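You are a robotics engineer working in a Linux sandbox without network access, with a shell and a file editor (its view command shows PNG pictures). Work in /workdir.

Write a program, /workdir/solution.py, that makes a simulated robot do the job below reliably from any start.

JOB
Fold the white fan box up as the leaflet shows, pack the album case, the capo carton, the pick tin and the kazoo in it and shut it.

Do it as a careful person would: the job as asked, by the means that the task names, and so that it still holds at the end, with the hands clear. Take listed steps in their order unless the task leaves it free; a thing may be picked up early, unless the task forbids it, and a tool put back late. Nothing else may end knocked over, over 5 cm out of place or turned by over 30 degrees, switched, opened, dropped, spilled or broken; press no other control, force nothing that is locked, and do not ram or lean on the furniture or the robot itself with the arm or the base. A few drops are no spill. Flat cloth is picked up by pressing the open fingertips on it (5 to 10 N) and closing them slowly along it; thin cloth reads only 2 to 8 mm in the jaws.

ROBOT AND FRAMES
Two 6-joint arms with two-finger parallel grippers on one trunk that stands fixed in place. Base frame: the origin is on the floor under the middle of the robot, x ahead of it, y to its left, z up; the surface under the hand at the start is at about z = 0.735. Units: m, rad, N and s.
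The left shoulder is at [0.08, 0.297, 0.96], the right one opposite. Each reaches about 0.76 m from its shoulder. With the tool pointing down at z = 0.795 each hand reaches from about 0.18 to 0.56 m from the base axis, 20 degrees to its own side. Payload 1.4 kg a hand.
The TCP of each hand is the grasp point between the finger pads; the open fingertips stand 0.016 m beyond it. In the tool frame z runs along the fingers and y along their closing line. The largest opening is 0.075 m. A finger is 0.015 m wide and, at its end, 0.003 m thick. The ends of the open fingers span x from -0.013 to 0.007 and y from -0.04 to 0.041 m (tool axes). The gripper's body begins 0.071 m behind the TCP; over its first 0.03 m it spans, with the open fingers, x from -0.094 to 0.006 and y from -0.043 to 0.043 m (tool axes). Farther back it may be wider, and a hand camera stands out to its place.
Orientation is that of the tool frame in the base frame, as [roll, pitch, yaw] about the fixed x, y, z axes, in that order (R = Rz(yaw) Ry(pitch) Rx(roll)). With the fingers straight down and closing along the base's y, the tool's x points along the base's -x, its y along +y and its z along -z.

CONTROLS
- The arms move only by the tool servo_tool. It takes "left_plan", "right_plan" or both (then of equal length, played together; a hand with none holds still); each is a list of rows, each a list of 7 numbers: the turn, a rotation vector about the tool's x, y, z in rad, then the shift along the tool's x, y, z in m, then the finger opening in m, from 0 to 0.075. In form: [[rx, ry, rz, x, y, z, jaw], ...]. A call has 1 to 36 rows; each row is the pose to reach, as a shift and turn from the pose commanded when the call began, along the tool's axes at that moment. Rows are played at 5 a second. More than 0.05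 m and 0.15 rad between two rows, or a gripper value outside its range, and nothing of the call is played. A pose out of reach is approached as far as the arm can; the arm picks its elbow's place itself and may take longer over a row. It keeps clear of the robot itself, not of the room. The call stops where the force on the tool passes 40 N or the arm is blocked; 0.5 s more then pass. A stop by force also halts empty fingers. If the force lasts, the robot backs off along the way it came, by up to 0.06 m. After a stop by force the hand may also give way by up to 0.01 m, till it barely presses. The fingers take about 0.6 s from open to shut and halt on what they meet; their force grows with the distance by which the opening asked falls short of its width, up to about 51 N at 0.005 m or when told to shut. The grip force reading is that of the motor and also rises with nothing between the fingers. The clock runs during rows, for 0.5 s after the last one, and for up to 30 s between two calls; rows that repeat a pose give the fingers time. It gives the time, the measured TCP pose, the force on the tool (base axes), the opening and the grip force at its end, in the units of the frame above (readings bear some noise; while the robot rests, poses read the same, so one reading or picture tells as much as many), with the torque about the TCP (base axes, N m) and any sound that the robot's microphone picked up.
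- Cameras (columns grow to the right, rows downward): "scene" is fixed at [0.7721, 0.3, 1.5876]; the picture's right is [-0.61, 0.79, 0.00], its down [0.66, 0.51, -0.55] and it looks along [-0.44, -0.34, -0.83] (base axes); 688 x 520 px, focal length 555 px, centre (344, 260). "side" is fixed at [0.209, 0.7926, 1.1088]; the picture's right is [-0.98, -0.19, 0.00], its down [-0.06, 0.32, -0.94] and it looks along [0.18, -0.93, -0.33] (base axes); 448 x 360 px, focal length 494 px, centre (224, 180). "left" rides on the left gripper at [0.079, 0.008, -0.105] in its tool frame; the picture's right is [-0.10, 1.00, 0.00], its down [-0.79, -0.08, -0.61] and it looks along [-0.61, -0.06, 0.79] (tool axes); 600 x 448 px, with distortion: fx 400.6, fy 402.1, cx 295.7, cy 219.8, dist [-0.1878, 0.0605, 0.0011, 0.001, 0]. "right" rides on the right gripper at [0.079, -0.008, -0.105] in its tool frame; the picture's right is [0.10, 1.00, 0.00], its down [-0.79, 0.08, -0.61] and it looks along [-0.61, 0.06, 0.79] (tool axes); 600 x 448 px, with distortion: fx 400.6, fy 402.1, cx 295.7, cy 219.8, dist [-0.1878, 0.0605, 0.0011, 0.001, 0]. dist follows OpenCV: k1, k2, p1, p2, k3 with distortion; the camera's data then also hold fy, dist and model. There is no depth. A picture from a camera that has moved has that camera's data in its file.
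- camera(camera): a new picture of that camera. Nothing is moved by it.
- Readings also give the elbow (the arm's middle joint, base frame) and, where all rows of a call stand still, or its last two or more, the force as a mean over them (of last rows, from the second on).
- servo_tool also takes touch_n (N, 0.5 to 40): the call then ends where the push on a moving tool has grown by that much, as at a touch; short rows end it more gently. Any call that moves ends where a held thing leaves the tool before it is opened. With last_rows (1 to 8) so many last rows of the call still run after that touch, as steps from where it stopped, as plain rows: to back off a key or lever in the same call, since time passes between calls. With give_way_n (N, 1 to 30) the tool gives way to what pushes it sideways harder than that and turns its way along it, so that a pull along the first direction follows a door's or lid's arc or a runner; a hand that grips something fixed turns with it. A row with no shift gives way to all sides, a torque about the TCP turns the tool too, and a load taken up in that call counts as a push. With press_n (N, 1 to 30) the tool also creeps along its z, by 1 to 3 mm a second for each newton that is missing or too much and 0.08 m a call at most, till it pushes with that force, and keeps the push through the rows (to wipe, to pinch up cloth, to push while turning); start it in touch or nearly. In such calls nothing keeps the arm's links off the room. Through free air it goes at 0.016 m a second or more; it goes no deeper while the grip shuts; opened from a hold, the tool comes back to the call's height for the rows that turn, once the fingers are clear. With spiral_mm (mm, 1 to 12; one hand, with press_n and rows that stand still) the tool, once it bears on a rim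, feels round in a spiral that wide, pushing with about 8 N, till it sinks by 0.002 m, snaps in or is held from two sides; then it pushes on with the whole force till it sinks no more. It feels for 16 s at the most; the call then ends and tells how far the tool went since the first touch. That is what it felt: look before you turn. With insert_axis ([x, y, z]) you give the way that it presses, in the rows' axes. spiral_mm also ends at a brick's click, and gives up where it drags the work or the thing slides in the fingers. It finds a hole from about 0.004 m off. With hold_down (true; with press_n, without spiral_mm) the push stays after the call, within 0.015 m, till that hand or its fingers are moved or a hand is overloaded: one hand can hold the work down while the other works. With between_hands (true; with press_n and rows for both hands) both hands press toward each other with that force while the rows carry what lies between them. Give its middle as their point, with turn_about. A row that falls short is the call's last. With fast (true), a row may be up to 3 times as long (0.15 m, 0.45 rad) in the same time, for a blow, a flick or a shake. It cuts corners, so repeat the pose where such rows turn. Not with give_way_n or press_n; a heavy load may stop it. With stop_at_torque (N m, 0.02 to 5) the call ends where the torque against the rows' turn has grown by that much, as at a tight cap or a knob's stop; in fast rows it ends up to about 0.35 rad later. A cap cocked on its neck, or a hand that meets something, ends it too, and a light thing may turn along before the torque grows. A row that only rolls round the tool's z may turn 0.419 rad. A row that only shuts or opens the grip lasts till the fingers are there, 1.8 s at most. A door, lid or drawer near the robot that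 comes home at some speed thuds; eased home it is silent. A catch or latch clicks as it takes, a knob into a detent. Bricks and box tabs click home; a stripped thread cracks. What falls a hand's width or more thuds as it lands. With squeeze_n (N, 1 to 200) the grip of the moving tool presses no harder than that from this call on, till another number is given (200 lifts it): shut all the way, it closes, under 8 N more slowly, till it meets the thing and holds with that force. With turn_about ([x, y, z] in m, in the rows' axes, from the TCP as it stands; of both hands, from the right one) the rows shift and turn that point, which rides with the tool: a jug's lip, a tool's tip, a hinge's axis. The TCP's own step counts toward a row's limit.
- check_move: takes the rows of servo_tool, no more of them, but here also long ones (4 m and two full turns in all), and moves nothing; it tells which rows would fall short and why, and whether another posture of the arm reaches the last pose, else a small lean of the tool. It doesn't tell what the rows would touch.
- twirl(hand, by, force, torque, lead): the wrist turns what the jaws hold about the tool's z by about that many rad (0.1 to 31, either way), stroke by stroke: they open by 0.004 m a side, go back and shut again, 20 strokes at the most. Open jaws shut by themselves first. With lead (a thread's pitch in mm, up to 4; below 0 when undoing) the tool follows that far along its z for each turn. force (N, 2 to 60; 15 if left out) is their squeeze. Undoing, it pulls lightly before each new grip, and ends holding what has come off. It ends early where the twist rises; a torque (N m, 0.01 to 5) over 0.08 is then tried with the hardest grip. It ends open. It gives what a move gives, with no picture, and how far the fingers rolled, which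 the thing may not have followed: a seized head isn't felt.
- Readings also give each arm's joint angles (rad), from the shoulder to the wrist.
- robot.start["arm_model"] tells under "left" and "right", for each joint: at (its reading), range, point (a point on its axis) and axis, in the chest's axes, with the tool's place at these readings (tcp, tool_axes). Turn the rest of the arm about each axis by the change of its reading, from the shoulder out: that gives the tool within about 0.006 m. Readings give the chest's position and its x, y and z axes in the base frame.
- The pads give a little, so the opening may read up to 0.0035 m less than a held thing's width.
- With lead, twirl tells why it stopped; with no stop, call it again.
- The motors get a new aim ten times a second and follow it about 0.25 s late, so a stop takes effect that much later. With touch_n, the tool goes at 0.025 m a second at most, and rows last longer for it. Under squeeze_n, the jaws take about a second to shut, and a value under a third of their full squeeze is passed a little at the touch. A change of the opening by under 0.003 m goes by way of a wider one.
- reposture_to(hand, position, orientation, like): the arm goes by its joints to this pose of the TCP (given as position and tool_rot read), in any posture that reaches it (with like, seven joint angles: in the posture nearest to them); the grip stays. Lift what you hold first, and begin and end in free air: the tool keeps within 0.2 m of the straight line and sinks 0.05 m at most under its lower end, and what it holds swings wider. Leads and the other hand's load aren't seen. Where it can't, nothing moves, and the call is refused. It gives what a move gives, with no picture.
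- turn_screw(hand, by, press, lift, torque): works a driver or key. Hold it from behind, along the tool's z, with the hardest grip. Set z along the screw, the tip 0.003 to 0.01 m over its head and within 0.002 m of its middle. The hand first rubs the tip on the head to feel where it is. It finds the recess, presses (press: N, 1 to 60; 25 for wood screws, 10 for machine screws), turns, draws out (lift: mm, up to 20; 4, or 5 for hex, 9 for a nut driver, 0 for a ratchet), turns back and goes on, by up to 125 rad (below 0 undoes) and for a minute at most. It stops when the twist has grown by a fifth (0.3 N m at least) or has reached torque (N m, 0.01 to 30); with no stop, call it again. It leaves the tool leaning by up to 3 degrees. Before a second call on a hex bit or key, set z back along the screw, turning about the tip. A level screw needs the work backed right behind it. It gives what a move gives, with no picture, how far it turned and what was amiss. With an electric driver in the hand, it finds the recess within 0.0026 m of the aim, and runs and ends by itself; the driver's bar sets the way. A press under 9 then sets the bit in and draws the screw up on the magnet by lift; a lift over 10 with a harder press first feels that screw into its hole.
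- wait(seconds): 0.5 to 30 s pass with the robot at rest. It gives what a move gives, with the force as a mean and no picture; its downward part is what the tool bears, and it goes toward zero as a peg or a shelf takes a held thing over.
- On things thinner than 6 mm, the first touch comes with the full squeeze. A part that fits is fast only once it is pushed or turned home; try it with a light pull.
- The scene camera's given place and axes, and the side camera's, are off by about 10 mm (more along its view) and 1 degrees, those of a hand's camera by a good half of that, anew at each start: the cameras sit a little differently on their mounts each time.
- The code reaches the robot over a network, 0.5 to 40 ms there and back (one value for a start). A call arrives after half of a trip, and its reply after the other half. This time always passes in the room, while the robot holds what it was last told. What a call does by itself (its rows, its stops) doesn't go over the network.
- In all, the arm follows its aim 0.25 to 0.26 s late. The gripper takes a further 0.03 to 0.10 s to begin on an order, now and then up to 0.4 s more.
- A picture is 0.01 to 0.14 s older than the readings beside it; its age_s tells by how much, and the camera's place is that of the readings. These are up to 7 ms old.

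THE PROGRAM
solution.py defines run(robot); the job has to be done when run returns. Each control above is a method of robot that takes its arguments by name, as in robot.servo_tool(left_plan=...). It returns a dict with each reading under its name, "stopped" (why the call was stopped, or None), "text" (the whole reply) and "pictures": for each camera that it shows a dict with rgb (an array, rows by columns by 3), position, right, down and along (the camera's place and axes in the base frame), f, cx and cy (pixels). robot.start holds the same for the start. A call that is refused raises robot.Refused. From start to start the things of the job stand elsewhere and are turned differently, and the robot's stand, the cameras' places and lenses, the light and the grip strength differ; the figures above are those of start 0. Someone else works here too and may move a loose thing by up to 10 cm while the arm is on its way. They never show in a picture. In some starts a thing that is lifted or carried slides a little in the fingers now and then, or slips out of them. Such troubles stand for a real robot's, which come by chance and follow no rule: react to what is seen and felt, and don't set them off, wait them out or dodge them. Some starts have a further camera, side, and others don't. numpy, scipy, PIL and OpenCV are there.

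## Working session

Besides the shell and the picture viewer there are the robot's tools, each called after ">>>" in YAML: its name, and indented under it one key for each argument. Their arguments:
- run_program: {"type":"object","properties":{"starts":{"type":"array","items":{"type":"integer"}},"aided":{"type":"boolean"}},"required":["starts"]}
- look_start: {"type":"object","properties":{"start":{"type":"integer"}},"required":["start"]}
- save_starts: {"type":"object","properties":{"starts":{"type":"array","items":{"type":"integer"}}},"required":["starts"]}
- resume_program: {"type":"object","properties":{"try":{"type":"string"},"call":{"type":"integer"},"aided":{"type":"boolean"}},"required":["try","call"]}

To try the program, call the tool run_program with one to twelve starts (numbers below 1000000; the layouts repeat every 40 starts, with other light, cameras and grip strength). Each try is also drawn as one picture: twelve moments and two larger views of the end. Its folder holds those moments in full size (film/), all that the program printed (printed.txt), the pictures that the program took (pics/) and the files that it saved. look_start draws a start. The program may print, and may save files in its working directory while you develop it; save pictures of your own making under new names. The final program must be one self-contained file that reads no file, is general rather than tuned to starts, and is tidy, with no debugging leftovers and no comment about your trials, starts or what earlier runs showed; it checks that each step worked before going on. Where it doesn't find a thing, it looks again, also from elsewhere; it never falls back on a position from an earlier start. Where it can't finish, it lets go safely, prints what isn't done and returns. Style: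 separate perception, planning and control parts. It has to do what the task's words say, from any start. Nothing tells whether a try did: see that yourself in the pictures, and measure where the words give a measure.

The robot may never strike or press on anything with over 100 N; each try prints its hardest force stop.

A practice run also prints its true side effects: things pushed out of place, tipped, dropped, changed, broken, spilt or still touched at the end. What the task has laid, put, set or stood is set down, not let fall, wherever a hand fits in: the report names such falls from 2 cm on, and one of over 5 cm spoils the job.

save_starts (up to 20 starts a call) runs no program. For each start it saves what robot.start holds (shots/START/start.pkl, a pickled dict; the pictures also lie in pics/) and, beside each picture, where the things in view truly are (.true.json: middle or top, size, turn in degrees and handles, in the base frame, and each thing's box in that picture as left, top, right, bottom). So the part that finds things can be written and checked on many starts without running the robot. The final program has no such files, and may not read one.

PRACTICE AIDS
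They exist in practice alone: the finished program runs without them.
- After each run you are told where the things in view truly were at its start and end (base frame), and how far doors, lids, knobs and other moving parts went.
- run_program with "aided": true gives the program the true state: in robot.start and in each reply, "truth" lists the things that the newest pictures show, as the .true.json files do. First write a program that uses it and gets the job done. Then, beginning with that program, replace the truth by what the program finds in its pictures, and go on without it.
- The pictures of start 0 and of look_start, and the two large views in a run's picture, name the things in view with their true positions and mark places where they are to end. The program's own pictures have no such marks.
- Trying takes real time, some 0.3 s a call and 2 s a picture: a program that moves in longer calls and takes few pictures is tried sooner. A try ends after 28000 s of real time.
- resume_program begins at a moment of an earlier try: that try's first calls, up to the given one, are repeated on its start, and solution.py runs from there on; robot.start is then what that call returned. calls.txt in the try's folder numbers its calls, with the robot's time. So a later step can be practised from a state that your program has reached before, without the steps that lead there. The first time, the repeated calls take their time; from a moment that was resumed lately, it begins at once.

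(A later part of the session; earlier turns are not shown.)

```bash
cd /workdir; cat src/l_*.py src/m_*.py
```

```text
from j_planner import *
from k_control import *
# ======================================================================================================================
# Skills: looking, getting into position and moving the box
# ======================================================================================================================

# Yaw, leans along u and v, the v looked at and the height of the views that tell how each arm truly stands.
SURVEY = {"right": ((0, 0, 0, 0, 170), (55, 0, 0, 40, 120), (90, 20, 0, -40, 100), (-50, 0, 0, -220, 130), (15, 10, 25, 0, 110)),
          "left": ((-45, 0, 0, 110, 170), (-95, 0, -10, 60, 130), (-10, 10, -30, 90, 100))}
WHOLE_TABLE = (np.array([420.0, -170.0, 0.0]), (250, 290, 80))
NEARBY = (130, 130, 32)


class Worker:
    """Joins perception, planning and control."""

    def __init__(self, robot):
        self.tracker = Tracker()
        self.rig = Rig(robot, self.tracker)
        self.planner = Planner(self.tracker)
        self.fixed_cameras = [camera for camera in ("scene", "side") if camera in robot.start["pictures"]]
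        self.doubts = ()      # other states of the folds that the last move may have left
        self.looked = set()   # cameras that have looked since the last move
        self.busy = ()        # the parts that the hands are playing
        self.failed = []      # parts that didn't do what they should

    def do(self, *paths, squeeze=None):
        """Plays pairs of a part and its ways, in the box frame, together."""
        self.looked = set()
        self.rig.move({part.hand: ways for part, ways in paths}, self.tracker.box, squeeze)

    def foresee(self, folds, *doubts, shift=4.0):
        """Tells the tracker what the coming move should do to the folds, and what it may do instead."""
        self.tracker.unsettle(shift, shift / 3)
        self.tracker.expect(folds)
        self.doubts = doubts

    def await_grip(self, part, force):
        """Gives slow jaws time to come up to a force, and tells whether they did."""
        for _ in range(3):
            if self.rig.grip_force(part.hand) < force:
                self.do((part, [Way(rows=3)]))
        return self.rig.grip_force(part.hand) >= force

    # ---- Travel

    def routes(self, goals, order):
        """The least gap and the paths when the hands go to their goals one after the other."""
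        postures, gaps, paths = {hand: self.rig.aimed(hand) for hand in HANDS}, [0.0], []
        for hand in order:
            goal = goals[hand]
            arrived = Posture(hand, joints_for(hand, goal.tool))
            distance, angle = separation(postures[hand].tool, goal.tool)
            if distance > 12 or angle > 4 or abs(goal.jaw - self.rig.arms[hand].jaw) > 1:
                opening = max(goal.jaw, self.rig.arms[hand].jaw)
                gap, tools = self.planner.route(postures[hand], goal.tool, postures[OTHER[hand]], opening)
                paths.append({hand: [Way(tool, [], goal.jaw, rows=1) for tool in tools] + [Way(rows=1)]})
                gaps += [gap, arm_distance(arrived, postures[OTHER[hand]]) - 15]
                postures[hand] = arrived
        return min(gaps), paths

    def go_to(self, hovers):
        """Brings hands to ways given in the base frame, and parks the others."""
        parked = {hand: Way(PARKED[hand], jaw=self.rig.arms[hand].jaw) for hand in HANDS}
        orders = (HANDS, HANDS[::-1]) if "left" not in hovers else (HANDS[::-1], HANDS)
        gap, paths = max((self.routes({**parked, **hovers}, order) for order in orders), key=lambda route: route[0])
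        if gap < -10 and hovers:
            self.go_to({})
            gap, paths = max((self.routes({**parked, **hovers}, order) for order in orders), key=lambda route: route[0])
        for path in paths:
            self.looked = set()
            self.rig.move(path, squeeze=FULL_SQUEEZE)
            self.rig.check_arrival(*path)

    def hover(self, parts):
        self.busy = parts
        self.go_to({part.hand: replace(part.hover(), tool=self.tracker.box @ part.hover().tool) for part in parts})

    def extra_cost(self, part):
        """Prefers parts that haven't failed and that begin near where the hand is."""
        joints = joints_for(part.hand, self.tracker.box @ part.hover().tool)
        return 10 * self.failed.count(part) + 1.5 * np.abs(joints - self.rig.aimed(part.hand).joints).max()

    def choose(self, task):
        return self.planner.choose(task, self.tracker.box[None], self.extra_cost)

    def get_ready(self, task):
        """Brings the best parts for a task over the box, and looks from there."""
        for _ in range(3):
            planned = self.tracker.box
            worth, parts = self.choose(task)
            if worth < 0:
                break
            self.hover(parts)
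            if self.look(*(part.hand for part in parts)):
                distance, angle = separation(planned, self.tracker.box)
                if distance < 15 and angle < 5:
                    return parts
        raise Interrupted("the box doesn't lie where the hands can work on it")

    def back_off(self):
        """Unloads the hands, lets go of what they pinch and lifts them off the box."""
        for hand in HANDS:
            tool, width = self.rig.measured(hand), self.rig.width(hand)
            if tool[2, 3] < TABLE_Z + 190:
                opening = min(WIDEST, width + 25) if self.rig.grip_force(hand) > 4 else max(width, SHUT)
                lifted = shifted(tool, 40 * Z - 40 * tool[:3, 2])
                try:
                    self.rig.move({hand: [Way(tool, [], rows=5), Way(jaw=opening, rows=4), Way(lifted, stride=15)]},
                                  squeeze=FULL_SQUEEZE)
                except Interrupted:
                    continue
        self.looked = set()
        self.tracker.unsettle(8, 3, 4)

    # ---- Looking

    def sees_box(self, *cameras):
        found = self.tracker.correct([self.rig.view(camera) for camera in cameras], self.doubts)
        if found:
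            self.doubts = ()
            self.looked |= set(cameras)
        return found

    def look(self, *cameras):
        """Looks at the box. Tells whether it was in sight, so that the hands didn't have to leave and search."""
        cameras = [camera for camera in cameras if camera not in self.looked]
        if not cameras or self.sees_box(*cameras):
            return True
        self.tracker.unsettle(8, 3, 3)
        if self.sees_box("scene", *(camera for camera in cameras if camera != "scene")):
            return True
        self.back_off()
        self.find_box((self.tracker.belief["box"].copy(), NEARBY), WHOLE_TABLE)
        return False

    def search_views(self):
        """Pictures of the table from one place after another."""
        if self.planner.room:
            self.go_to({})
        yield from (self.rig.view(camera) for camera in self.fixed_cameras)
        for hand, y in (("right", -180), ("left", 100), ("right", -360)):
            self.rig.reposture(hand, pose(DOWN, (290, y, 1020)))
            view = self.rig.view(hand)
            self.rig.reposture(hand, PARKED[hand])
            yield view

    def find_box(self, *areas):
        for view in self.search_views():
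            self.tracker.note_posture(view)
            if any(self.tracker.search(view, *area, self.doubts) for area in areas):
                self.doubts = ()
                return view
        raise Unfinished("the box can't be found")

    def map_room(self, views):
        board, _ = max((search_board(self.tracker.belief, view) for view in views), key=lambda found: found[1])
        self.planner.room = Room(self.tracker.belief, views, board)

    def survey(self):
        """Finds the flat blank, uses it as a gauge for the arms and cameras, and maps the table."""
        for hand in HANDS:
            self.rig.reposture(hand, PARKED[hand])
        for _ in range(3):
            self.tracker.belief = first_belief()
            self.map_room([self.find_box(WHOLE_TABLE)])
            seen = {hand: sum(self.survey_view(hand, style) for style in styles) for hand, styles in SURVEY.items()}
            self.go_to({"left": Way(pose(DOWN, (300, 190, 1000)), jaw=WIDEST)})
            overview = self.rig.view("left")
            self.go_to({})
            views = [self.rig.view(camera) for camera in self.fixed_cameras]
            if min(seen.values()) >= 2 and self.tracker.correct(views[:1]):
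                self.tracker.correct(views[1:] + [overview])
                self.map_room([views[0], overview])
                return
        raise Unfinished("the blank can't be measured")

    def survey_view(self, hand, style):
        worth, parts = self.choose(looking_task(hand, *style, {}))
        if worth < 0:
            return False
        self.hover(parts)
        view = self.rig.view(hand)
        self.tracker.fit_fingers(view)
        return self.tracker.correct([view])

    # ---- Sliding the box

    def pinch(self, pincher):
        """Takes a standing panel between the fingers."""
        self.do((pincher, pincher.take()), squeeze=FULL_SQUEEZE)
        self.tracker.unsettle(3, 1)
        self.tracker.belief.loosen(pincher.name, 3)
        if not self.await_grip(pincher, 15) or not 0.8 < self.rig.width(pincher.hand) < 5:
            raise Interrupted(f"the {pincher.name} isn't between the fingers")

    def grip_on_box(self, part):
        return inverse(self.rig.measured(part.hand)) @ self.tracker.box

    def follow(self, part, grip):
        """Moves the believed box along with the hand that holds it."""
        self.tracker.belief["box"][:] = place_of(self.rig.measured(part.hand) @ grip)

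    def carry(self, goal):
        """Slides the box toward a place."""
        part, places = self.planner.plan_carry(goal, self.tracker.folds, self.extra_cost)
        if part is None:
            raise Unfinished("no hand can slide the box")
        self.hover([part])
        if not self.look(part.hand) or length(self.tracker.belief["box"] - places[0]) > 15:
            return
        if isinstance(part, Pincher):
            self.pinch(part)
        else:
            self.do((part, part.press()))
        grip, start = self.grip_on_box(part), self.tracker.belief["box"].copy()
        places[:, 2] += start[2] - places[0, 2]
        tool = inverse(self.tracker.box) @ self.rig.aimed(part.hand).tool
        pushes = None if isinstance(part, Pincher) else [(part.force * (0.45 * unit((goal - start) * [1, 1, 0]) - Z), TIP_Z * Z)]
        slide = [Way(on_table(place) @ tool, pushes, stride=18) for place in np.linspace(start, places[-1], 5)[1:]]
        try:
            self.rig.move({part.hand: slide + [Way(rows=2)]})
        finally:
            self.follow(part, grip)
            slip = 3 if isinstance(part, Pincher) else 5 + 0.15 * length(places[-1] - start)
            self.tracker.unsettle(slip, slip / 2.5)
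        self.do((part, part.let_go()))
        self.look(part.hand)

    def make_room(self, stage, tasks):
        """Slides the box until the hands can do the tasks that are left of a stage."""
        names = list(self.planner.stages)
        later = [self.planner.stages[name] for name in names[names.index(stage) + 1:][:5]]
        for attempt in range(5):
            worth = self.planner.rate(tasks, self.tracker.belief["box"])
            if worth > 9 - 2 * attempt:
                return
            best, goal = self.planner.best_place(tasks, later, self.tracker.folds)
            if worth > max(best - 3, 1):
                return
            self.carry(goal)
from l_worker import *
# ======================================================================================================================
# Skills: folding
# ======================================================================================================================

STANDING = {"far wall": 70, "near wall": 66, "far wing": 83, "near wing": 83, "flap": 56}


class BoxFolder(Worker):
    def angle(self, name):
        return self.tracker.folds[name]

    def lift(self, task, name):
        """Raises a flat or nearly flat panel by some degrees."""
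        lifter, = self.get_ready(task)
        angle = self.angle(name)
        self.foresee({name: (angle + 12, 4)}, {name: (angle, 2)}, {name: (angle + 24, 5)}, shift=5)
        if angle < 5:
            lifter = self.lift_flat(lifter)
        else:
            squeeze, press, pull = lifter.loads(angle)
            self.do((lifter, lifter.take_raised_edge(angle, press, pull)), squeeze=squeeze)
            self.await_grip(lifter, 3)
            self.do((lifter, lifter.further_swing(angle) + [Way(rows=12)]))
        self.do((lifter, lifter.let_go()), squeeze=FULL_SQUEEZE)
        self.look(lifter.hand)
        return self.angle(name) > angle + 4

    def felt_x(self, part, contact):
        return part.stance.locate(inverse(self.tracker.box) @ self.rig.measured(part.hand), contact)[0]

    def lift_flat(self, lifter):
        outer = lifter.outer(lifter.opening)
        self.do((lifter, lifter.touch_edge()), squeeze=FULL_SQUEEZE)
        for by in (5, 10, 15):
            if self.felt_x(lifter, outer) > lifter.reach - 1.5:
                self.do((lifter, lifter.nudge_edge(by)))
        self.do((lifter, lifter.take_flat_edge(self.felt_x(lifter, outer))), squeeze=lifter.SQUEEZE)
        width = self.rig.width(lifter.hand)
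        if self.await_grip(lifter, lifter.SQUEEZE - 5) and width > lifter.reach:
            width = self.rig.width(lifter.hand)
            lifter = lifter.moved(self.felt_x(lifter, lifter.outer(width)) - lifter.reach)
            self.do((lifter, lifter.first_swing(width) + [Way(rows=12)]))
        return lifter

    def bend(self, task, name):
        """Bends a raised panel over so far that it stays up."""
        bender, = self.get_ready(task)
        angle, is_wall = self.angle(name), "wall" in name
        self.foresee({name: (77 if is_wall else 65, 6)}, {name: (angle, 3)}, {name: (52, 7)})
        self.do((bender, bender.take_raised_edge(angle, 11, 1) + bender.stand_up(angle)), squeeze=8)
        self.do((bender, bender.pinch()), squeeze=30)
        self.await_grip(bender, 15)
        self.do((bender, bender.bend()), squeeze=40)
        self.rig.wait(10 if is_wall else 2)
        self.do((bender, bender.let_go()), squeeze=FULL_SQUEEZE)
        self.look(bender.hand)
        return self.angle(name) > angle + 4

    def overfold(self, task, name):
        folder, = self.get_ready(task)
        angle = self.angle(name)
        self.foresee({name: (89, 6)}, {name: (angle, 3)}, {name: (112, 8)})
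        self.do((folder, folder.close_in()), squeeze=9)
        if self.await_grip(folder, 6) and self.rig.width(folder.hand) > 35:
            width = self.rig.arms[folder.hand].jaw = self.rig.width(folder.hand)
            folder = folder.moved(self.felt_x(folder, folder.outer(width)) - 1.5)
            self.do((folder, folder.fold_over(1.5 - width)), squeeze=FULL_SQUEEZE)
            self.rig.wait(6)
        self.do((folder, folder.let_go()), squeeze=FULL_SQUEEZE)
        self.look(folder.hand)
        return self.angle(name) > angle + 4

    def stand_panel_up(self, name):
        """One move toward a standing side wall, wing or flap. Tells whether it stands."""
        tasks, angle = self.planner.stages[name], self.angle(name)
        phase = int(np.searchsorted((30, 55)[:len(tasks) - 1], angle))
        self.make_room(name, tasks[phase:])
        (self.lift, self.bend, self.overfold)[phase](tasks[phase], name)
        return self.angle(name) > STANDING[name]

    def fold_ear(self, name):
        self.make_room(name, self.planner.stages[name])
        sweeper, holder = self.get_ready(self.planner.stages[name][0])
        angle, wall = self.angle(name), PANELS[name].parent
        lean = self.angle(wall)
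        behind = sweeper.get_behind(angle, lean)
        self.foresee({name: (83, 6), wall: (lean - 2, 5)}, *({name: (a, 9)} for a in (angle, 30, 57, 105)))
        self.do((holder, holder.press()), (sweeper, behind[:1]))
        self.do((sweeper, behind + sweeper.sweep(angle, lean)))
        self.rig.wait(7)
        self.do((sweeper, sweeper.let_go(lean)))
        self.do((holder, holder.let_go()))
        self.look(sweeper.hand, holder.hand)
        if self.angle(name) < 74:
            self.failed.append(sweeper)
        return self.angle(name) >= 74

    def hold_near_wall(self, holder):
        """Returns the holder for the wall as it stands, and its pose in the box frame."""
        holder = holder.for_folds(self.tracker.folds)
        self.pinch(holder)
        return holder, inverse(self.tracker.box) @ self.rig.aimed(holder.hand).tool

    def raise_front_wall(self, stage):
        self.make_room(stage, self.planner.stages[stage])
        scooper, holder = self.get_ready(self.planner.stages[stage][0])
        holder, held = self.hold_near_wall(holder)
        grip = self.grip_on_box(holder)
        self.foresee({"front wall": (45, 7), "wall top": (2, 2), "inner wall": (2, 2)},
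                     {"front wall": (0, 3)}, {"front wall": (22, 9)}, shift=6)
        self.do((holder, holder.roll(held)))
        self.do((scooper, scooper.reach_under()))
        self.do((holder, holder.press(held, 3, 6)), (scooper, [scooper.at_angle(18, rows=6)]))
        self.follow(holder, grip)
        self.do((scooper, scooper.raise_wall() + [Way(rows=15)]))
        self.follow(holder, grip)
        self.do((scooper, scooper.let_go()))
        self.do((holder, holder.let_go()))
        self.look(scooper.hand, holder.hand)
        return self.angle("front wall") > 25

    def roll_inner_wall(self):
        roller, holder = self.get_ready(self.planner.stages["inner wall"][0])
        holder, held = self.hold_near_wall(holder)
        self.do((holder, holder.press(held, 93 - holder.angle, 5)))
        self.tracker.expect({"near wall": (90, 3)})
        self.tracker.unsettle(4, 1.5)
        if not self.look(roller.hand):
            return
        grip, angle = self.grip_on_box(holder), self.angle("front wall")
        rolled = {"front wall": (92, 2), "wall top": (76, 5), "inner wall": (102, 5), "far wall": (87, 4), "near wall": (88, 2),
                  "far front ear": (88, 2), "near front ear": (88, 2)}
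        self.foresee(rolled, *({"front wall": (front, 9), "wall top": (top, 12), "inner wall": (inner, 15), "far wall": (78, 5),
                                "near wall": (80, 5)} for front, top, inner in ((48, 3, 3), (55, 25, 30), (65, 30, 65))))
        roll = roller.roll()
        for ways in (roller.stand_up(angle), roll[:3], roll[3:] + [Way(rows=12)], roller.descend(), roller.close()):
            self.do((roller, ways))
            self.follow(holder, grip)
        self.do((roller, roller.let_go()))
        self.do((holder, replace_angle(holder, 89).let_go()))
        self.look(roller.hand, holder.hand)

    def lock_front(self, stage):
        """Rolls the inner wall in and presses its tabs into their slots, which is heard."""
        tasks = self.planner.stages[stage]
        self.make_room(stage, tasks)
        if self.angle("wall top") + self.angle("inner wall") < 160:
            self.roll_inner_wall()
            return False
        presser, = self.get_ready(tasks[1])
        self.foresee({"wall top": (82, 2), "inner wall": (96, 2), "front wall": (92, 1)}, shift=2)
        self.rig.heard = ""
        self.do((presser, presser.press(23)))
        self.do((presser, presser.let_go()))
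        return "click" in self.rig.heard

    def fold_back_wall(self, stage):
        self.make_room(stage, self.planner.stages[stage])
        tilter, holder = self.get_ready(self.planner.stages[stage][0])
        self.foresee({"base": (36, 5)}, {"base": (0, 2)}, {"base": (18, 7)}, shift=6)
        self.do((holder, holder.press()), (tilter, tilter.touch()))
        self.do((tilter, tilter.tilt()))
        self.rig.wait(6)
        self.do((tilter, tilter.let_go()))
        self.do((holder, [holder.at(2), Way(shifted(holder.at(75).tool, -80 * Y))]))
        self.look("scene", holder.hand)
        return self.angle("base") > 22

    def set_tray_down(self, stage):
        self.make_room(stage, self.planner.stages[stage])
        leveller, = self.get_ready(self.planner.stages[stage][0])
        angle = self.angle("base")
        self.foresee({"base": (0, 0.3), "back wall": (34, 5)}, {"base": (angle, 4), "back wall": (0, 0.3)}, shift=8)
        self.do((leveller, leveller.push_down(angle)))
        self.look("scene", leveller.hand)
        return self.angle("base") < 5

    def shut_lid(self, stage):
        self.make_room(stage, self.planner.stages[stage])
        tucker, pusher = self.get_ready(self.planner.stages[stage][0])
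        wall = self.angle("back wall")
        self.foresee({"back wall": (89, 2), "lid": (92, 2), "flap": (87, 2), "far wing": (90, 2), "near wing": (90, 2)},
                     *({"back wall": (back, 8), "lid": (lid, 10), "flap": (66, 8)} for back, lid in ((45, 5), (50, 45), (75, 75))))
        self.do((tucker, tucker.hold()), (pusher, [pusher.hover(wall), pusher.behind(wall, 35, stride=20)]))
        self.do((pusher, pusher.raise_lid(wall)), (tucker, tucker.brace()))
        self.do((tucker, tucker.stand_back()))
        self.do((pusher, [pusher.lower(55)]))
        for v, push in ((84, 2), (76, 5), (68, 5.5)):
            self.do((tucker, [tucker.before_flap(v, 88, (-push, -0.2 * push), rows=4)]),
                    (pusher, [pusher.lower(55, (0.8 * push, -3.5 - 0.3 * push))]))
        for lid, z, press in ((61, 80, 7), (67, 72, 8), (73, 68, 10), (79, 68, 12)):
            self.do((tucker, [tucker.before_flap(67, z, (-5.5, 0), rows=4)]), (pusher, [pusher.lower(lid, (4.5, -press))]))
        self.do((tucker, tucker.withdraw()), (pusher, [pusher.lower(82, (0, -6))]))
        self.do((pusher, pusher.press_shut() + [Way(rows=12)]))
        self.do((pusher, [Way(pushes=[]), raised(pusher.press_shut()[0], 110)]))
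        self.look("scene", pusher.hand)
        return self.angle("lid") > 85


def replace_angle(pincher, angle):
    return pincher.for_folds({pincher.name: angle})


# ======================================================================================================================
# The job
# ======================================================================================================================

class Job(BoxFolder):
    def __init__(self, robot):
        super().__init__(robot)
        self.steps = None

    def list_steps(self):
        walls = sorted(WALLS_UP, key=lambda name: -self.planner.rate(self.planner.stages[name], self.tracker.belief["box"]))
        self.planner.stages = {name: self.planner.stages[name] for name in (*walls, *self.planner.stages)}
        return ([(name, self.stand_panel_up, 12) for name in walls] + [(name, self.fold_ear, 5) for name in EARS]
                + [("front wall", self.raise_front_wall, 4), ("inner wall", self.lock_front, 8), ("back wall", self.fold_back_wall, 4)]
                + [(name, self.stand_panel_up, 12) for name in ("near wing", "far wing", "flap")]
                + [("tray", self.set_tray_down, 4), ("lid", self.shut_lid, 3)])

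    def insist(self, name, skill, tries):
        """Repeats a skill until it tells that its step is done."""
        for _ in range(tries):
            try:
                if skill(name):
                    return
            except Interrupted:
                self.failed += self.busy
                self.back_off()
                self.look("scene", *HANDS)
        raise Unfinished(f"the step with the {name} didn't succeed")

    def work(self):
        if self.steps is None:
            self.survey()
            self.steps = self.list_steps()
        while self.steps:
            self.insist(*self.steps[0])
            del self.steps[0]
        self.go_to({})


def run(robot):
    job = Job(robot)
    try:
        job.work()
    except Unfinished as reason:
        print(f"Stopped: {reason}.")
```

```bash
cd /workdir; cat src/j_*.py src/k_*.py
```

```text
from g_tracker import *
from i_styles import *
# ======================================================================================================================
# Planning: which hand does a step in which style, where the box must be for it, and how the hands get there
# ======================================================================================================================

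AMPLE = 25.0       # mm of margin beyond which more is of no use
PLACES = grid(np.arange(270, 571, 25), np.arange(-345, -19, 25), np.arange(-40, 31, 10))
PARKED = {hand: pose(DOWN, (270, 390 * SIDE[hand], 1000)) for hand in HANDS}

EARS = ("near back ear", "far back ear", "far front ear", "near front ear")
EARS_IN = {**WALLS_UP, **dict.fromkeys(EARS, 84)}
FRONT_UP = {**EARS_IN, "front wall": 45, "wall top": 3, "inner wall": 3}
TRAY = {"far wall": 89, "near wall": 89, "front wall": 92, "wall top": 82, "inner wall": 96, **dict.fromkeys(EARS, 87)}
TILTED = {**TRAY, "base": 34}
WINGS_UP = {"far wing": 90, "near wing": 90, "flap": 66}
OPEN_BOX = {**TRAY, **WINGS_UP, "back wall": 34}


@dataclass
class Task:
    """A step with the state of the folds at it. A team has a list of parts to choose from for each hand in it."""
    name: str
    folds: dict
    teams: list


def folding_task(kind, name, folds):
    alongs = {"wall": (-20, 25, -50), "wing": (-220,), "flap": (-10, 30, -40)}[name.split()[-1]]
    lean_cost = {Lifter: 0.5, Bender: 0.15, Overfolder: 0.5}[kind]
    parts = [kind(name, Stance(hand, crease_frame(name, along, folds), facing, lean), lean_cost * abs(lean) + order)
             for hand in HANDS for order, along in enumerate(alongs) for facing in (-1, 1) for lean in (0, 10, 20, -10)]
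    return Task(f"{kind.__name__} {name}", folds, [[parts]])


def pressers(hand, spots, force, away):
    """Parts that hold the box down, with the hand leaning away along v from the other one."""
    return [Presser(hand, spot, pointing(yaw, lean_u, -away * lean_v), force, 0.05 * lean_u + 0.03 * abs(yaw))
            for spot in spots for yaw in (0, -30 * away) for lean_u in (5, 20) for lean_v in (20, 35)]


def ear_task(name):
    teams = []
    for hand, spots, away in (("right", ((-20, 180), (40, 180)), 1), ("left", ((0, -150), (0, -220)), -1)):
        sweepers = [Sweeper(hand, name, pointing(yaw, lean_u, lean_v))
                    for yaw, lean_u, lean_v in grid(range(-135, 136, 45), (-10, 0, 12, 24), away * np.array([-12, 0, 12, 24]))]
        teams.append([sorted(sweepers, key=lambda part: part.cost)[:45], pressers(OTHER[hand], spots, 12, away)])
    return Task("Sweeper " + name, WALLS_UP, teams)


def wall_holders(folds):
    frame = crease_frame("near wall", -40, folds)
    return [WallHolder("near wall", folds["near wall"], Stance("right", frame, -1, lean), 0.2 * abs(lean - 33))
            for lean in (33, 25, 40)]


def front_stances(spots, leans=(18, 10, 26, 34)):
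    """Stances of the left hand at the front wall, with their costs."""
    return [(lengthwise("left", u, lean), 0.3 * abs(lean - leans[0]) + 0.05 * abs(u - spots[0]))
            for u in spots for lean in leans]


def pinching_task(folds):
    pinchers = [Pincher(name, folds[name], Stance(hand, crease_frame(name, along, folds), facing, lean), 0.1 * abs(lean))
                for name in PANEL_REACH if 60 < folds.get(name, 0) < 100 and name != "flap"
                for along in ((-25, 25) if "wall" in name else (-220,))
                for hand in HANDS for facing in (-1, 1) for lean in (0, 15, 30, -15)]
    return Task("Pincher", folds, [[pinchers]])


def dragging_task(folds):
    spots = [(u, v) for u, v in ((0, -40), (-35, -40), (0, -110)) if folds["base"] < 5 and folds["back wall"] < 5]
    return Task("Dragger", folds, [[[Presser(hand, spot, pointing(yaw, lean), 10, 0.1 * lean - 0.1 * spot[0])
                                     for hand in HANDS for spot in spots for yaw in (-90, 0, 90) for lean in (0, 20, 35)]]])


def looking_task(hand, yaw, lean_u, lean_v, v, height, folds):
    parts = [Looker(hand, (u, v + more_v), pointing(yaw + more_yaw, lean_u + 10 * more_lean, lean_v - 8 * SIDE[hand] * more_lean),
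                    height + more_height, abs(u) / 25 + abs(more_v) / 20 + 2 * more_lean + more_height / 20 + abs(more_yaw) / 10)
             for u, more_v, more_lean, more_height, more_yaw in grid((-60, 0, 60), (-80, 0, 80), (0, 2), (0, 70), (-30, 0, 30))]
    return Task("look", folds, [[parts]])


def make_tasks():
    """The tasks of each stage of the job."""
    stages = {}
    for name in WALLS_UP:
        stages[name] = [folding_task(kind, name, {}) for kind in (Lifter, Bender)]
    for name in EARS:
        stages[name] = [ear_task(name)]
    stages["front wall"] = [Task("Scooper", EARS_IN, [
        [[Scooper(*stance) for stance in front_stances((10, -15))], wall_holders(EARS_IN)]])]
    stages["inner wall"] = [
        Task("Roller", FRONT_UP, [[[Roller(*stance) for stance in front_stances((10, -10))], wall_holders(FRONT_UP)]]),
        Task("TopPresser", TRAY, [[[TopPresser(stance, tilt, cost + 0.3 * abs(tilt))
                                    for stance, cost in front_stances((0,)) for tilt in (0, -12)]]])]
    back_holders = [Presser("right", (u, -112), pointing(yaw, lean_u, 33), 13, 0.1 * abs(lean_u - 15))
                    for u in (-5, 30) for yaw in (0, 25) for lean_u in (5, 15, 25)]
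    stages["back wall"] = [Task("Tilter", TRAY, [[[Tilter(*stance) for stance in front_stances((-40, -10))], back_holders]])]
    for name in ("near wing", "far wing", "flap"):
        kinds = (Lifter, Bender, Overfolder) if "wing" in name else (Lifter, Bender)
        stages[name] = [folding_task(kind, name, {**TILTED, **WINGS_UP}) for kind in kinds]
    stages["tray"] = [Task("Leveller", {**TILTED, **WINGS_UP}, [[[Leveller(*stance) for stance in front_stances((-30, 0))]]])]
    lid_pushers = [LidPusher(lengthwise("right", 5, lean), 0.3 * abs(lean - 20)) for lean in (20, 10, 30)]
    stages["lid"] = [Task("Tucker", OPEN_BOX, [[[Tucker(stance, -45, cost) for stance, cost in front_stances((0,))], lid_pushers]])]
    return stages


def hand_points(opening):
    return np.vstack([finger_points(opening, -1)[:4], finger_points(opening, 1)[:4],
                      *(corners(*block) for block in hand_blocks(opening))])


def gap_to_card(tools, jaws, card):
    """For each tool pose in the box frame, the gap from the gripper, above its fingers, to the card and the table."""
    gaps = []
    for tool, jaw in zip(tools, jaws):
        local, blocks = within(tool, card), hand_blocks(jaw)
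        gaps.append(min(min(block_distance(local, *block).min(), apply(tool, corners(*block))[:, 2].min() - CARD)
                        for block in blocks))
    return np.array(gaps)


class Planner:
    def __init__(self, tracker):
        self.tracker, self.room = tracker, None
        self.stages = make_tasks()
        self.previews, self.maps = {}, {}

    def preview(self, task, part):
        """A part's poses, wrenches and openings, and its gap to the parts of the box that it has to leave alone."""
        if part not in self.previews:
            tools, wrenches, jaws = path_points(part.preview())
            self.previews[part] = tools, wrenches, jaws, gap_to_card(tools, jaws, card_points(task.folds, part.works)).min()
        return self.previews[part]

    def postures(self, task, part, frames):
        """A part's true and commanded postures for each of an array of box frames."""
        tools, wrenches, _, _ = self.preview(task, part)
        posture = Posture(part.hand, joints_for(part.hand, frames[:, None] @ tools))
        torques = posture.torques(turned_wrench(frames, wrenches))
        errors = self.tracker.belief[part.hand + " joints"]
        return posture, Posture(part.hand, posture.joints - errors + torques * JOINT_GIVE), torques

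    def margins(self, task, part, frames):
        """By how many mm, up to AMPLE, a part keeps within all limits, for each of an array of box frames."""
        tools, _, jaws, gap = self.preview(task, part)
        readings = joints_for(part.hand, frames[:, None] @ tools) - self.tracker.belief[part.hand + " joints"]
        margins = np.minimum(reach_margin(readings).min(1), min(AMPLE, 3 * (gap - 3)))
        for point in part.footing:
            margins = np.minimum(margins, apply(frames, point)[:, 0] - self.room.edge)
        hopeful = margins > -15
        if hopeful.any():
            posture, commanded, torques = self.postures(task, part, frames[hopeful])
            points = apply(posture.tool, np.array([hand_points(jaw) for jaw in jaws]))
            margins[hopeful] = np.min([
                margins[hopeful], reach_margin(commanded.joints).min(1) + 5,
                np.minimum(body_distance(posture.tool), body_distance(commanded.tool)).min(1) - 10,
                (3000 - np.abs(torques[..., 3:]).max((1, 2))) / 30, 1.5 * (self.room.clearance(points).min((1, 2)) - 4)], 0)
        return margins

    @staticmethod
    def worth(margins, cost):
        """Styles are told apart by their cost only where there is room for that."""
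        return np.where(margins > 0, margins * AMPLE / (AMPLE + cost), margins)

    def room_margins(self, folds, frames):
        """The same for the box itself, which has to lie on the table, clear of everything."""
        points = apply(frames, card_points(folds)[::2])
        balance = apply(frames, np.array([(0, 20, 0), (0, -170, 0)]))[..., 0].min(1) - self.room.edge - 20
        return np.min([2 * self.room.clearance(points).min(1), block_distance(points, *MOUNTING_PLATE).min(1),
                       balance, np.full(len(frames), AMPLE)], 0)

    def hopes(self, task):
        """For each of PLACES, a task's worth if the arms were never in each other's way."""
        if task.name not in self.maps:
            frames = on_table(PLACES)
            worths = self.room_margins(task.folds, frames)
            free = worths > 0
            teams = [np.min([np.max([self.worth(self.margins(task, part, frames[free]), part.cost) for part in parts], 0)
                             for parts in team], 0) for team in task.teams]
            worths[free] = np.minimum(worths[free], np.max(teams, 0))
            self.maps[task.name] = worths
        return self.maps[task.name]

    def gap_between(self, task, parts, frame):
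        """The least gap between the arms while they play two parts together."""
        both = [self.postures(task, part, frame[None])[:2] for part in parts]
        count = max(posture.joints.shape[1] for posture, _ in both)
        moments = [np.vstack([one.joints[0, np.minimum(np.arange(count), one.joints.shape[1] - 1)] for one in postures])
                   for postures in both]
        return arm_distance(*(Posture(part.hand, joints) for part, joints in zip(parts, moments))).min()

    def choose(self, task, frames, extra_cost=lambda part: 0.0):
        """The worth of the best parts for a task that is done at each of these box frames, and those parts."""
        options = []
        for team in task.teams:
            ranks = [sorted(((self.worth(self.margins(task, part, frames).min(), part.cost + extra_cost(part)), part)
                             for part in parts), key=lambda rank: -rank[0])[:12] for parts in team]
            options += [(min(worths), sum(worths), parts) for worths, parts in (zip(*c) for c in itertools.product(*ranks))]
        best = (-np.inf, ())
        for worth, _, parts in sorted(options, key=lambda option: option[:2], reverse=True)[:60]:
            if worth <= best[0]:
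                break
            if len(parts) == 2:
                worth = min(worth, 2 * (self.gap_between(task, parts, frames[0]) - 12))
            best = max(best, (worth, parts), key=lambda option: option[0])
        return best

    def rate(self, tasks, place):
        return min(self.choose(task, on_table([place]))[0] for task in tasks)

    def best_place(self, tasks, later, folds):
        """The worth and the place of the box, folded as it is, that is best for tasks and good for the later stages."""
        worths = np.min([self.room_margins(folds, on_table(PLACES))] + [self.hopes(task) for task in tasks], 0)
        if not pinching_task(folds).teams[0][0]:
            turns = np.abs(PLACES[:, 2] - self.tracker.belief["box"][2])
            worths[turns > turns.min() + 1] = -np.inf
        gains, lasting = -0.005 * np.linalg.norm((PLACES - self.tracker.belief["box"]) * [1, 1, 4], axis=1), worths
        for stage in later:
            lasting = np.min([lasting] + [self.hopes(task) for task in stage], 0)
            gains += 0.2 * np.clip(lasting, 0, 15)
        best = (-np.inf, -np.inf, None)
        for index in np.argsort(-(worths + gains))[:12]:
            if worths[index] + gains[index] <= best[0]:
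                break
            worth = min(worths[index], self.rate(tasks, PLACES[index]))
            best = max(best, (worth + gains[index], worth, PLACES[index]), key=lambda option: option[0])
        return best[1:]

    def plan_carry(self, goal, folds, extra_cost):
        """The part that slides the box farthest toward the goal, and the places on its way."""
        start = self.tracker.belief["box"]
        pinching, dragging = (pinching_task(folds), goal - start), (dragging_task(folds), (goal - start) * [1, 1, 0])
        for (task, step), share in ((pinching, 1), (pinching, 0.7), (dragging, 1), (pinching, 0.4), (dragging, 0.5), (pinching, 0.2)):
            places = np.linspace(start, start + share * step, 5)
            worth, parts = self.choose(task, on_table(places), extra_cost)
            if worth > 2 and length(step) > 8:
                return parts[0], places
        return None, None

    def route(self, posture, goal, other, opening):
        """The least gap and the poses of a way by the joints that bows up as far as needed to keep clear."""
        end = joints_for(posture.hand, goal)
        count = 2 + int(np.abs(end - posture.joints).max() / 0.1)
        shares = np.linspace(0, 1, count + 1)[:, None]
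        card = apply(self.tracker.box, card_points(self.tracker.folds))
        blade = ((-40, -opening / 2 - 10, -54), (6, opening / 2 + 10, TIP_Z))
        best = (-np.inf, None)
        for bow in (0, 0.08, 0.18, 0.3, 0.5):
            joints = posture.joints + shares * (end - posture.joints)
            joints[:, 1:3] -= bow * np.minimum(1, 4 * np.minimum(shares, 1 - shares)) * [0.6, 0.6]
            way = Posture(posture.hand, joints)
            points, local = apply(way.tool, hand_points(opening)), within(way.tool, card)
            gaps = np.array([
                body_distance(way.tool), arm_distance(way, other), self.room.clearance(points).min(1),
                points[..., 2].min(1) - TABLE_Z - 25, reach_margin(joints) + 25,
                np.min([block_distance(local, *block).min(1) for block in hand_blocks(opening) + [blade]], 0)])
            gap = (gaps - np.minimum(gaps[:, [0, -1]].min(1) - 2, 30)[:, None]).min()
            if gap > best[0] + 2:
                best = (gap, way.tool[1:])
            if gap >= 0:
                break
        return best
from g_tracker import *
from h_ways import *
# ======================================================================================================================
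# Control
# ======================================================================================================================

ROWS_A_CALL = 36
FULL_SQUEEZE = 200


class Interrupted(Exception):
    """A move ended before its last row."""


@dataclass
class ArmState:
    command: np.ndarray        # the pose last sent to the arm
    joints: np.ndarray         # the readings that it is meant to give
    jaw: float
    heading: np.ndarray = field(default_factory=lambda: np.zeros(6))   # for each joint, the way it last went
    wrench: np.ndarray = field(default_factory=lambda: np.zeros(6))
    in_step: bool = True       # whether the command is known


class Rig:
    """Moves the soft arms to true poses: it allows for their errors, their friction and the loads that they bear."""

    def __init__(self, robot, tracker):
        self.robot, self.tracker = robot, tracker
        self.readings = robot.start
        self.heard = ""
        self.arms = {hand: self.resting(hand, in_step=False) for hand in HANDS}

    def resting(self, hand, in_step=True):
        tool = tool_reading(self.readings, hand)
        return ArmState(tool, joints_for(hand, tool), min(self.width(hand), WIDEST), in_step=in_step)

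    def width(self, hand):
        return 1000 * self.readings[hand + "_width"]

    def grip_force(self, hand):
        return self.readings[hand + "_grip_force"]

    def aimed(self, hand):
        return true_posture(self.tracker.belief, hand, self.arms[hand].joints)

    def measured(self, hand):
        """The true pose of the tool, by the readings and the load."""
        posture = true_posture(self.tracker.belief, hand, joints_for(hand, tool_reading(self.readings, hand)))
        return Posture(hand, posture.joints - JOINT_FLEX * posture.torques(self.arms[hand].wrench)).tool

    def check_arrival(self, hand):
        """Makes sure that a hand in free air stands where it was sent."""
        distance, angle = separation(tool_reading(self.readings, hand), self.arms[hand].command)
        if distance > 22 or angle > 5:
            self.arms[hand] = self.resting(hand, in_step=False)
            raise Interrupted(f"the {hand} hand is off its way")

    def view(self, camera):
        return View(camera, self.robot.camera(camera=camera)["pictures"][camera], self.readings)

    def take(self, reply):
        self.readings = reply
        self.heard += "".join(line for line in reply["text"].splitlines() if "heard" in line)

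    def wait(self, seconds):
        self.take(self.robot.wait(seconds=seconds))

    def reposture(self, hand, tool):
        """Goes by the joints to a pose of the readings. This unloads the arm and makes its command known."""
        self.take(self.robot.reposture_to(hand=hand, position=(tool[:3, 3] / 1000).tolist(),
                                          orientation=Rotation.from_matrix(tool[:3, :3]).as_euler("xyz").tolist()))
        self.arms[hand] = ArmState(tool, joints_for(hand, tool), self.arms[hand].jaw)

    def commands(self, hand, frame, ways):
        """The command, the opening and the largest joint step for each row of a path in a frame."""
        if not self.arms[hand].in_step:
            self.reposture(hand, tool_reading(self.readings, hand))
        arm, back = self.arms[hand], inverse(frame)
        rows = path_rows(ways, back @ self.aimed(hand).tool, turned_wrench(back, arm.wrench), arm.jaw)
        commands = []
        for tool, wrench, jaw in rows:
            posture = Posture(hand, joints_for(hand, frame @ tool))
            joints = readings_for(self.tracker.belief, posture)
            arm.heading = np.clip(arm.heading + (joints - arm.joints) / np.radians(0.15), -1, 1)
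            arm.joints, arm.wrench, arm.jaw = joints, turned_wrench(frame, wrench), jaw
            lead = posture.friction_band() * arm.heading + posture.torques(arm.wrench) * JOINT_GIVE
            commands.append((joints + lead, jaw, 0.06 if length(wrench[:3]) > 7 else 0.13))
        return commands

    def move(self, paths, frame=np.eye(4), squeeze=None):
        """Plays paths, given by hand in a frame, together."""
        commands = {hand: self.commands(hand, frame, ways) for hand, ways in paths.items()}
        last = {hand: self.arms[hand].command for hand in paths}
        rows = []
        for number in range(max(map(len, commands.values()))):
            goals, count = {}, 1
            for hand, steps in commands.items():
                joints, jaw, largest = steps[min(number, len(steps) - 1)]
                goals[hand] = Posture(hand, joints).tool, jaw
                distance, angle = separation(last[hand], goals[hand][0])
                turned = np.abs(joints - joints_for(hand, last[hand])) * [1, 1, 1, 0.7, 0.7, 0.5]
                count = max(count, int(np.ceil(max(distance / 48, angle / 8.3, turned.max() / largest))))
            rows += [{hand: (between(last[hand], tool, share), jaw) for hand, (tool, jaw) in goals.items()}
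                     for share in np.arange(1, count + 1) / count]
            last = {hand: tool for hand, (tool, _) in goals.items()}
        for start in range(0, len(rows), ROWS_A_CALL):
            self.play(rows[start:start + ROWS_A_CALL], squeeze)

    def play(self, rows, squeeze):
        options = {} if squeeze is None else {"squeeze_n": squeeze}
        for hand in rows[0]:
            steps = [(inverse(self.arms[hand].command) @ row[hand][0], row[hand][1]) for row in rows]
            options[hand + "_plan"] = [[*rotation_vector(step[:3, :3]).tolist(), *(step[:3, 3] / 1000).tolist(),
                                        float(np.clip(jaw, 0, WIDEST)) / 1000] for step, jaw in steps]
            self.arms[hand].command = rows[-1][hand][0]
        self.take(self.robot.servo_tool(**options))
        fell_short = "out of reach" in self.readings["text"]
        if self.readings["stopped"] or fell_short:
            for hand in HANDS if self.readings["stopped"] else rows[0]:
                self.arms[hand] = self.resting(hand, in_step=not fell_short)
            raise Interrupted(self.readings["stopped"] or "a pose was out of reach")
```

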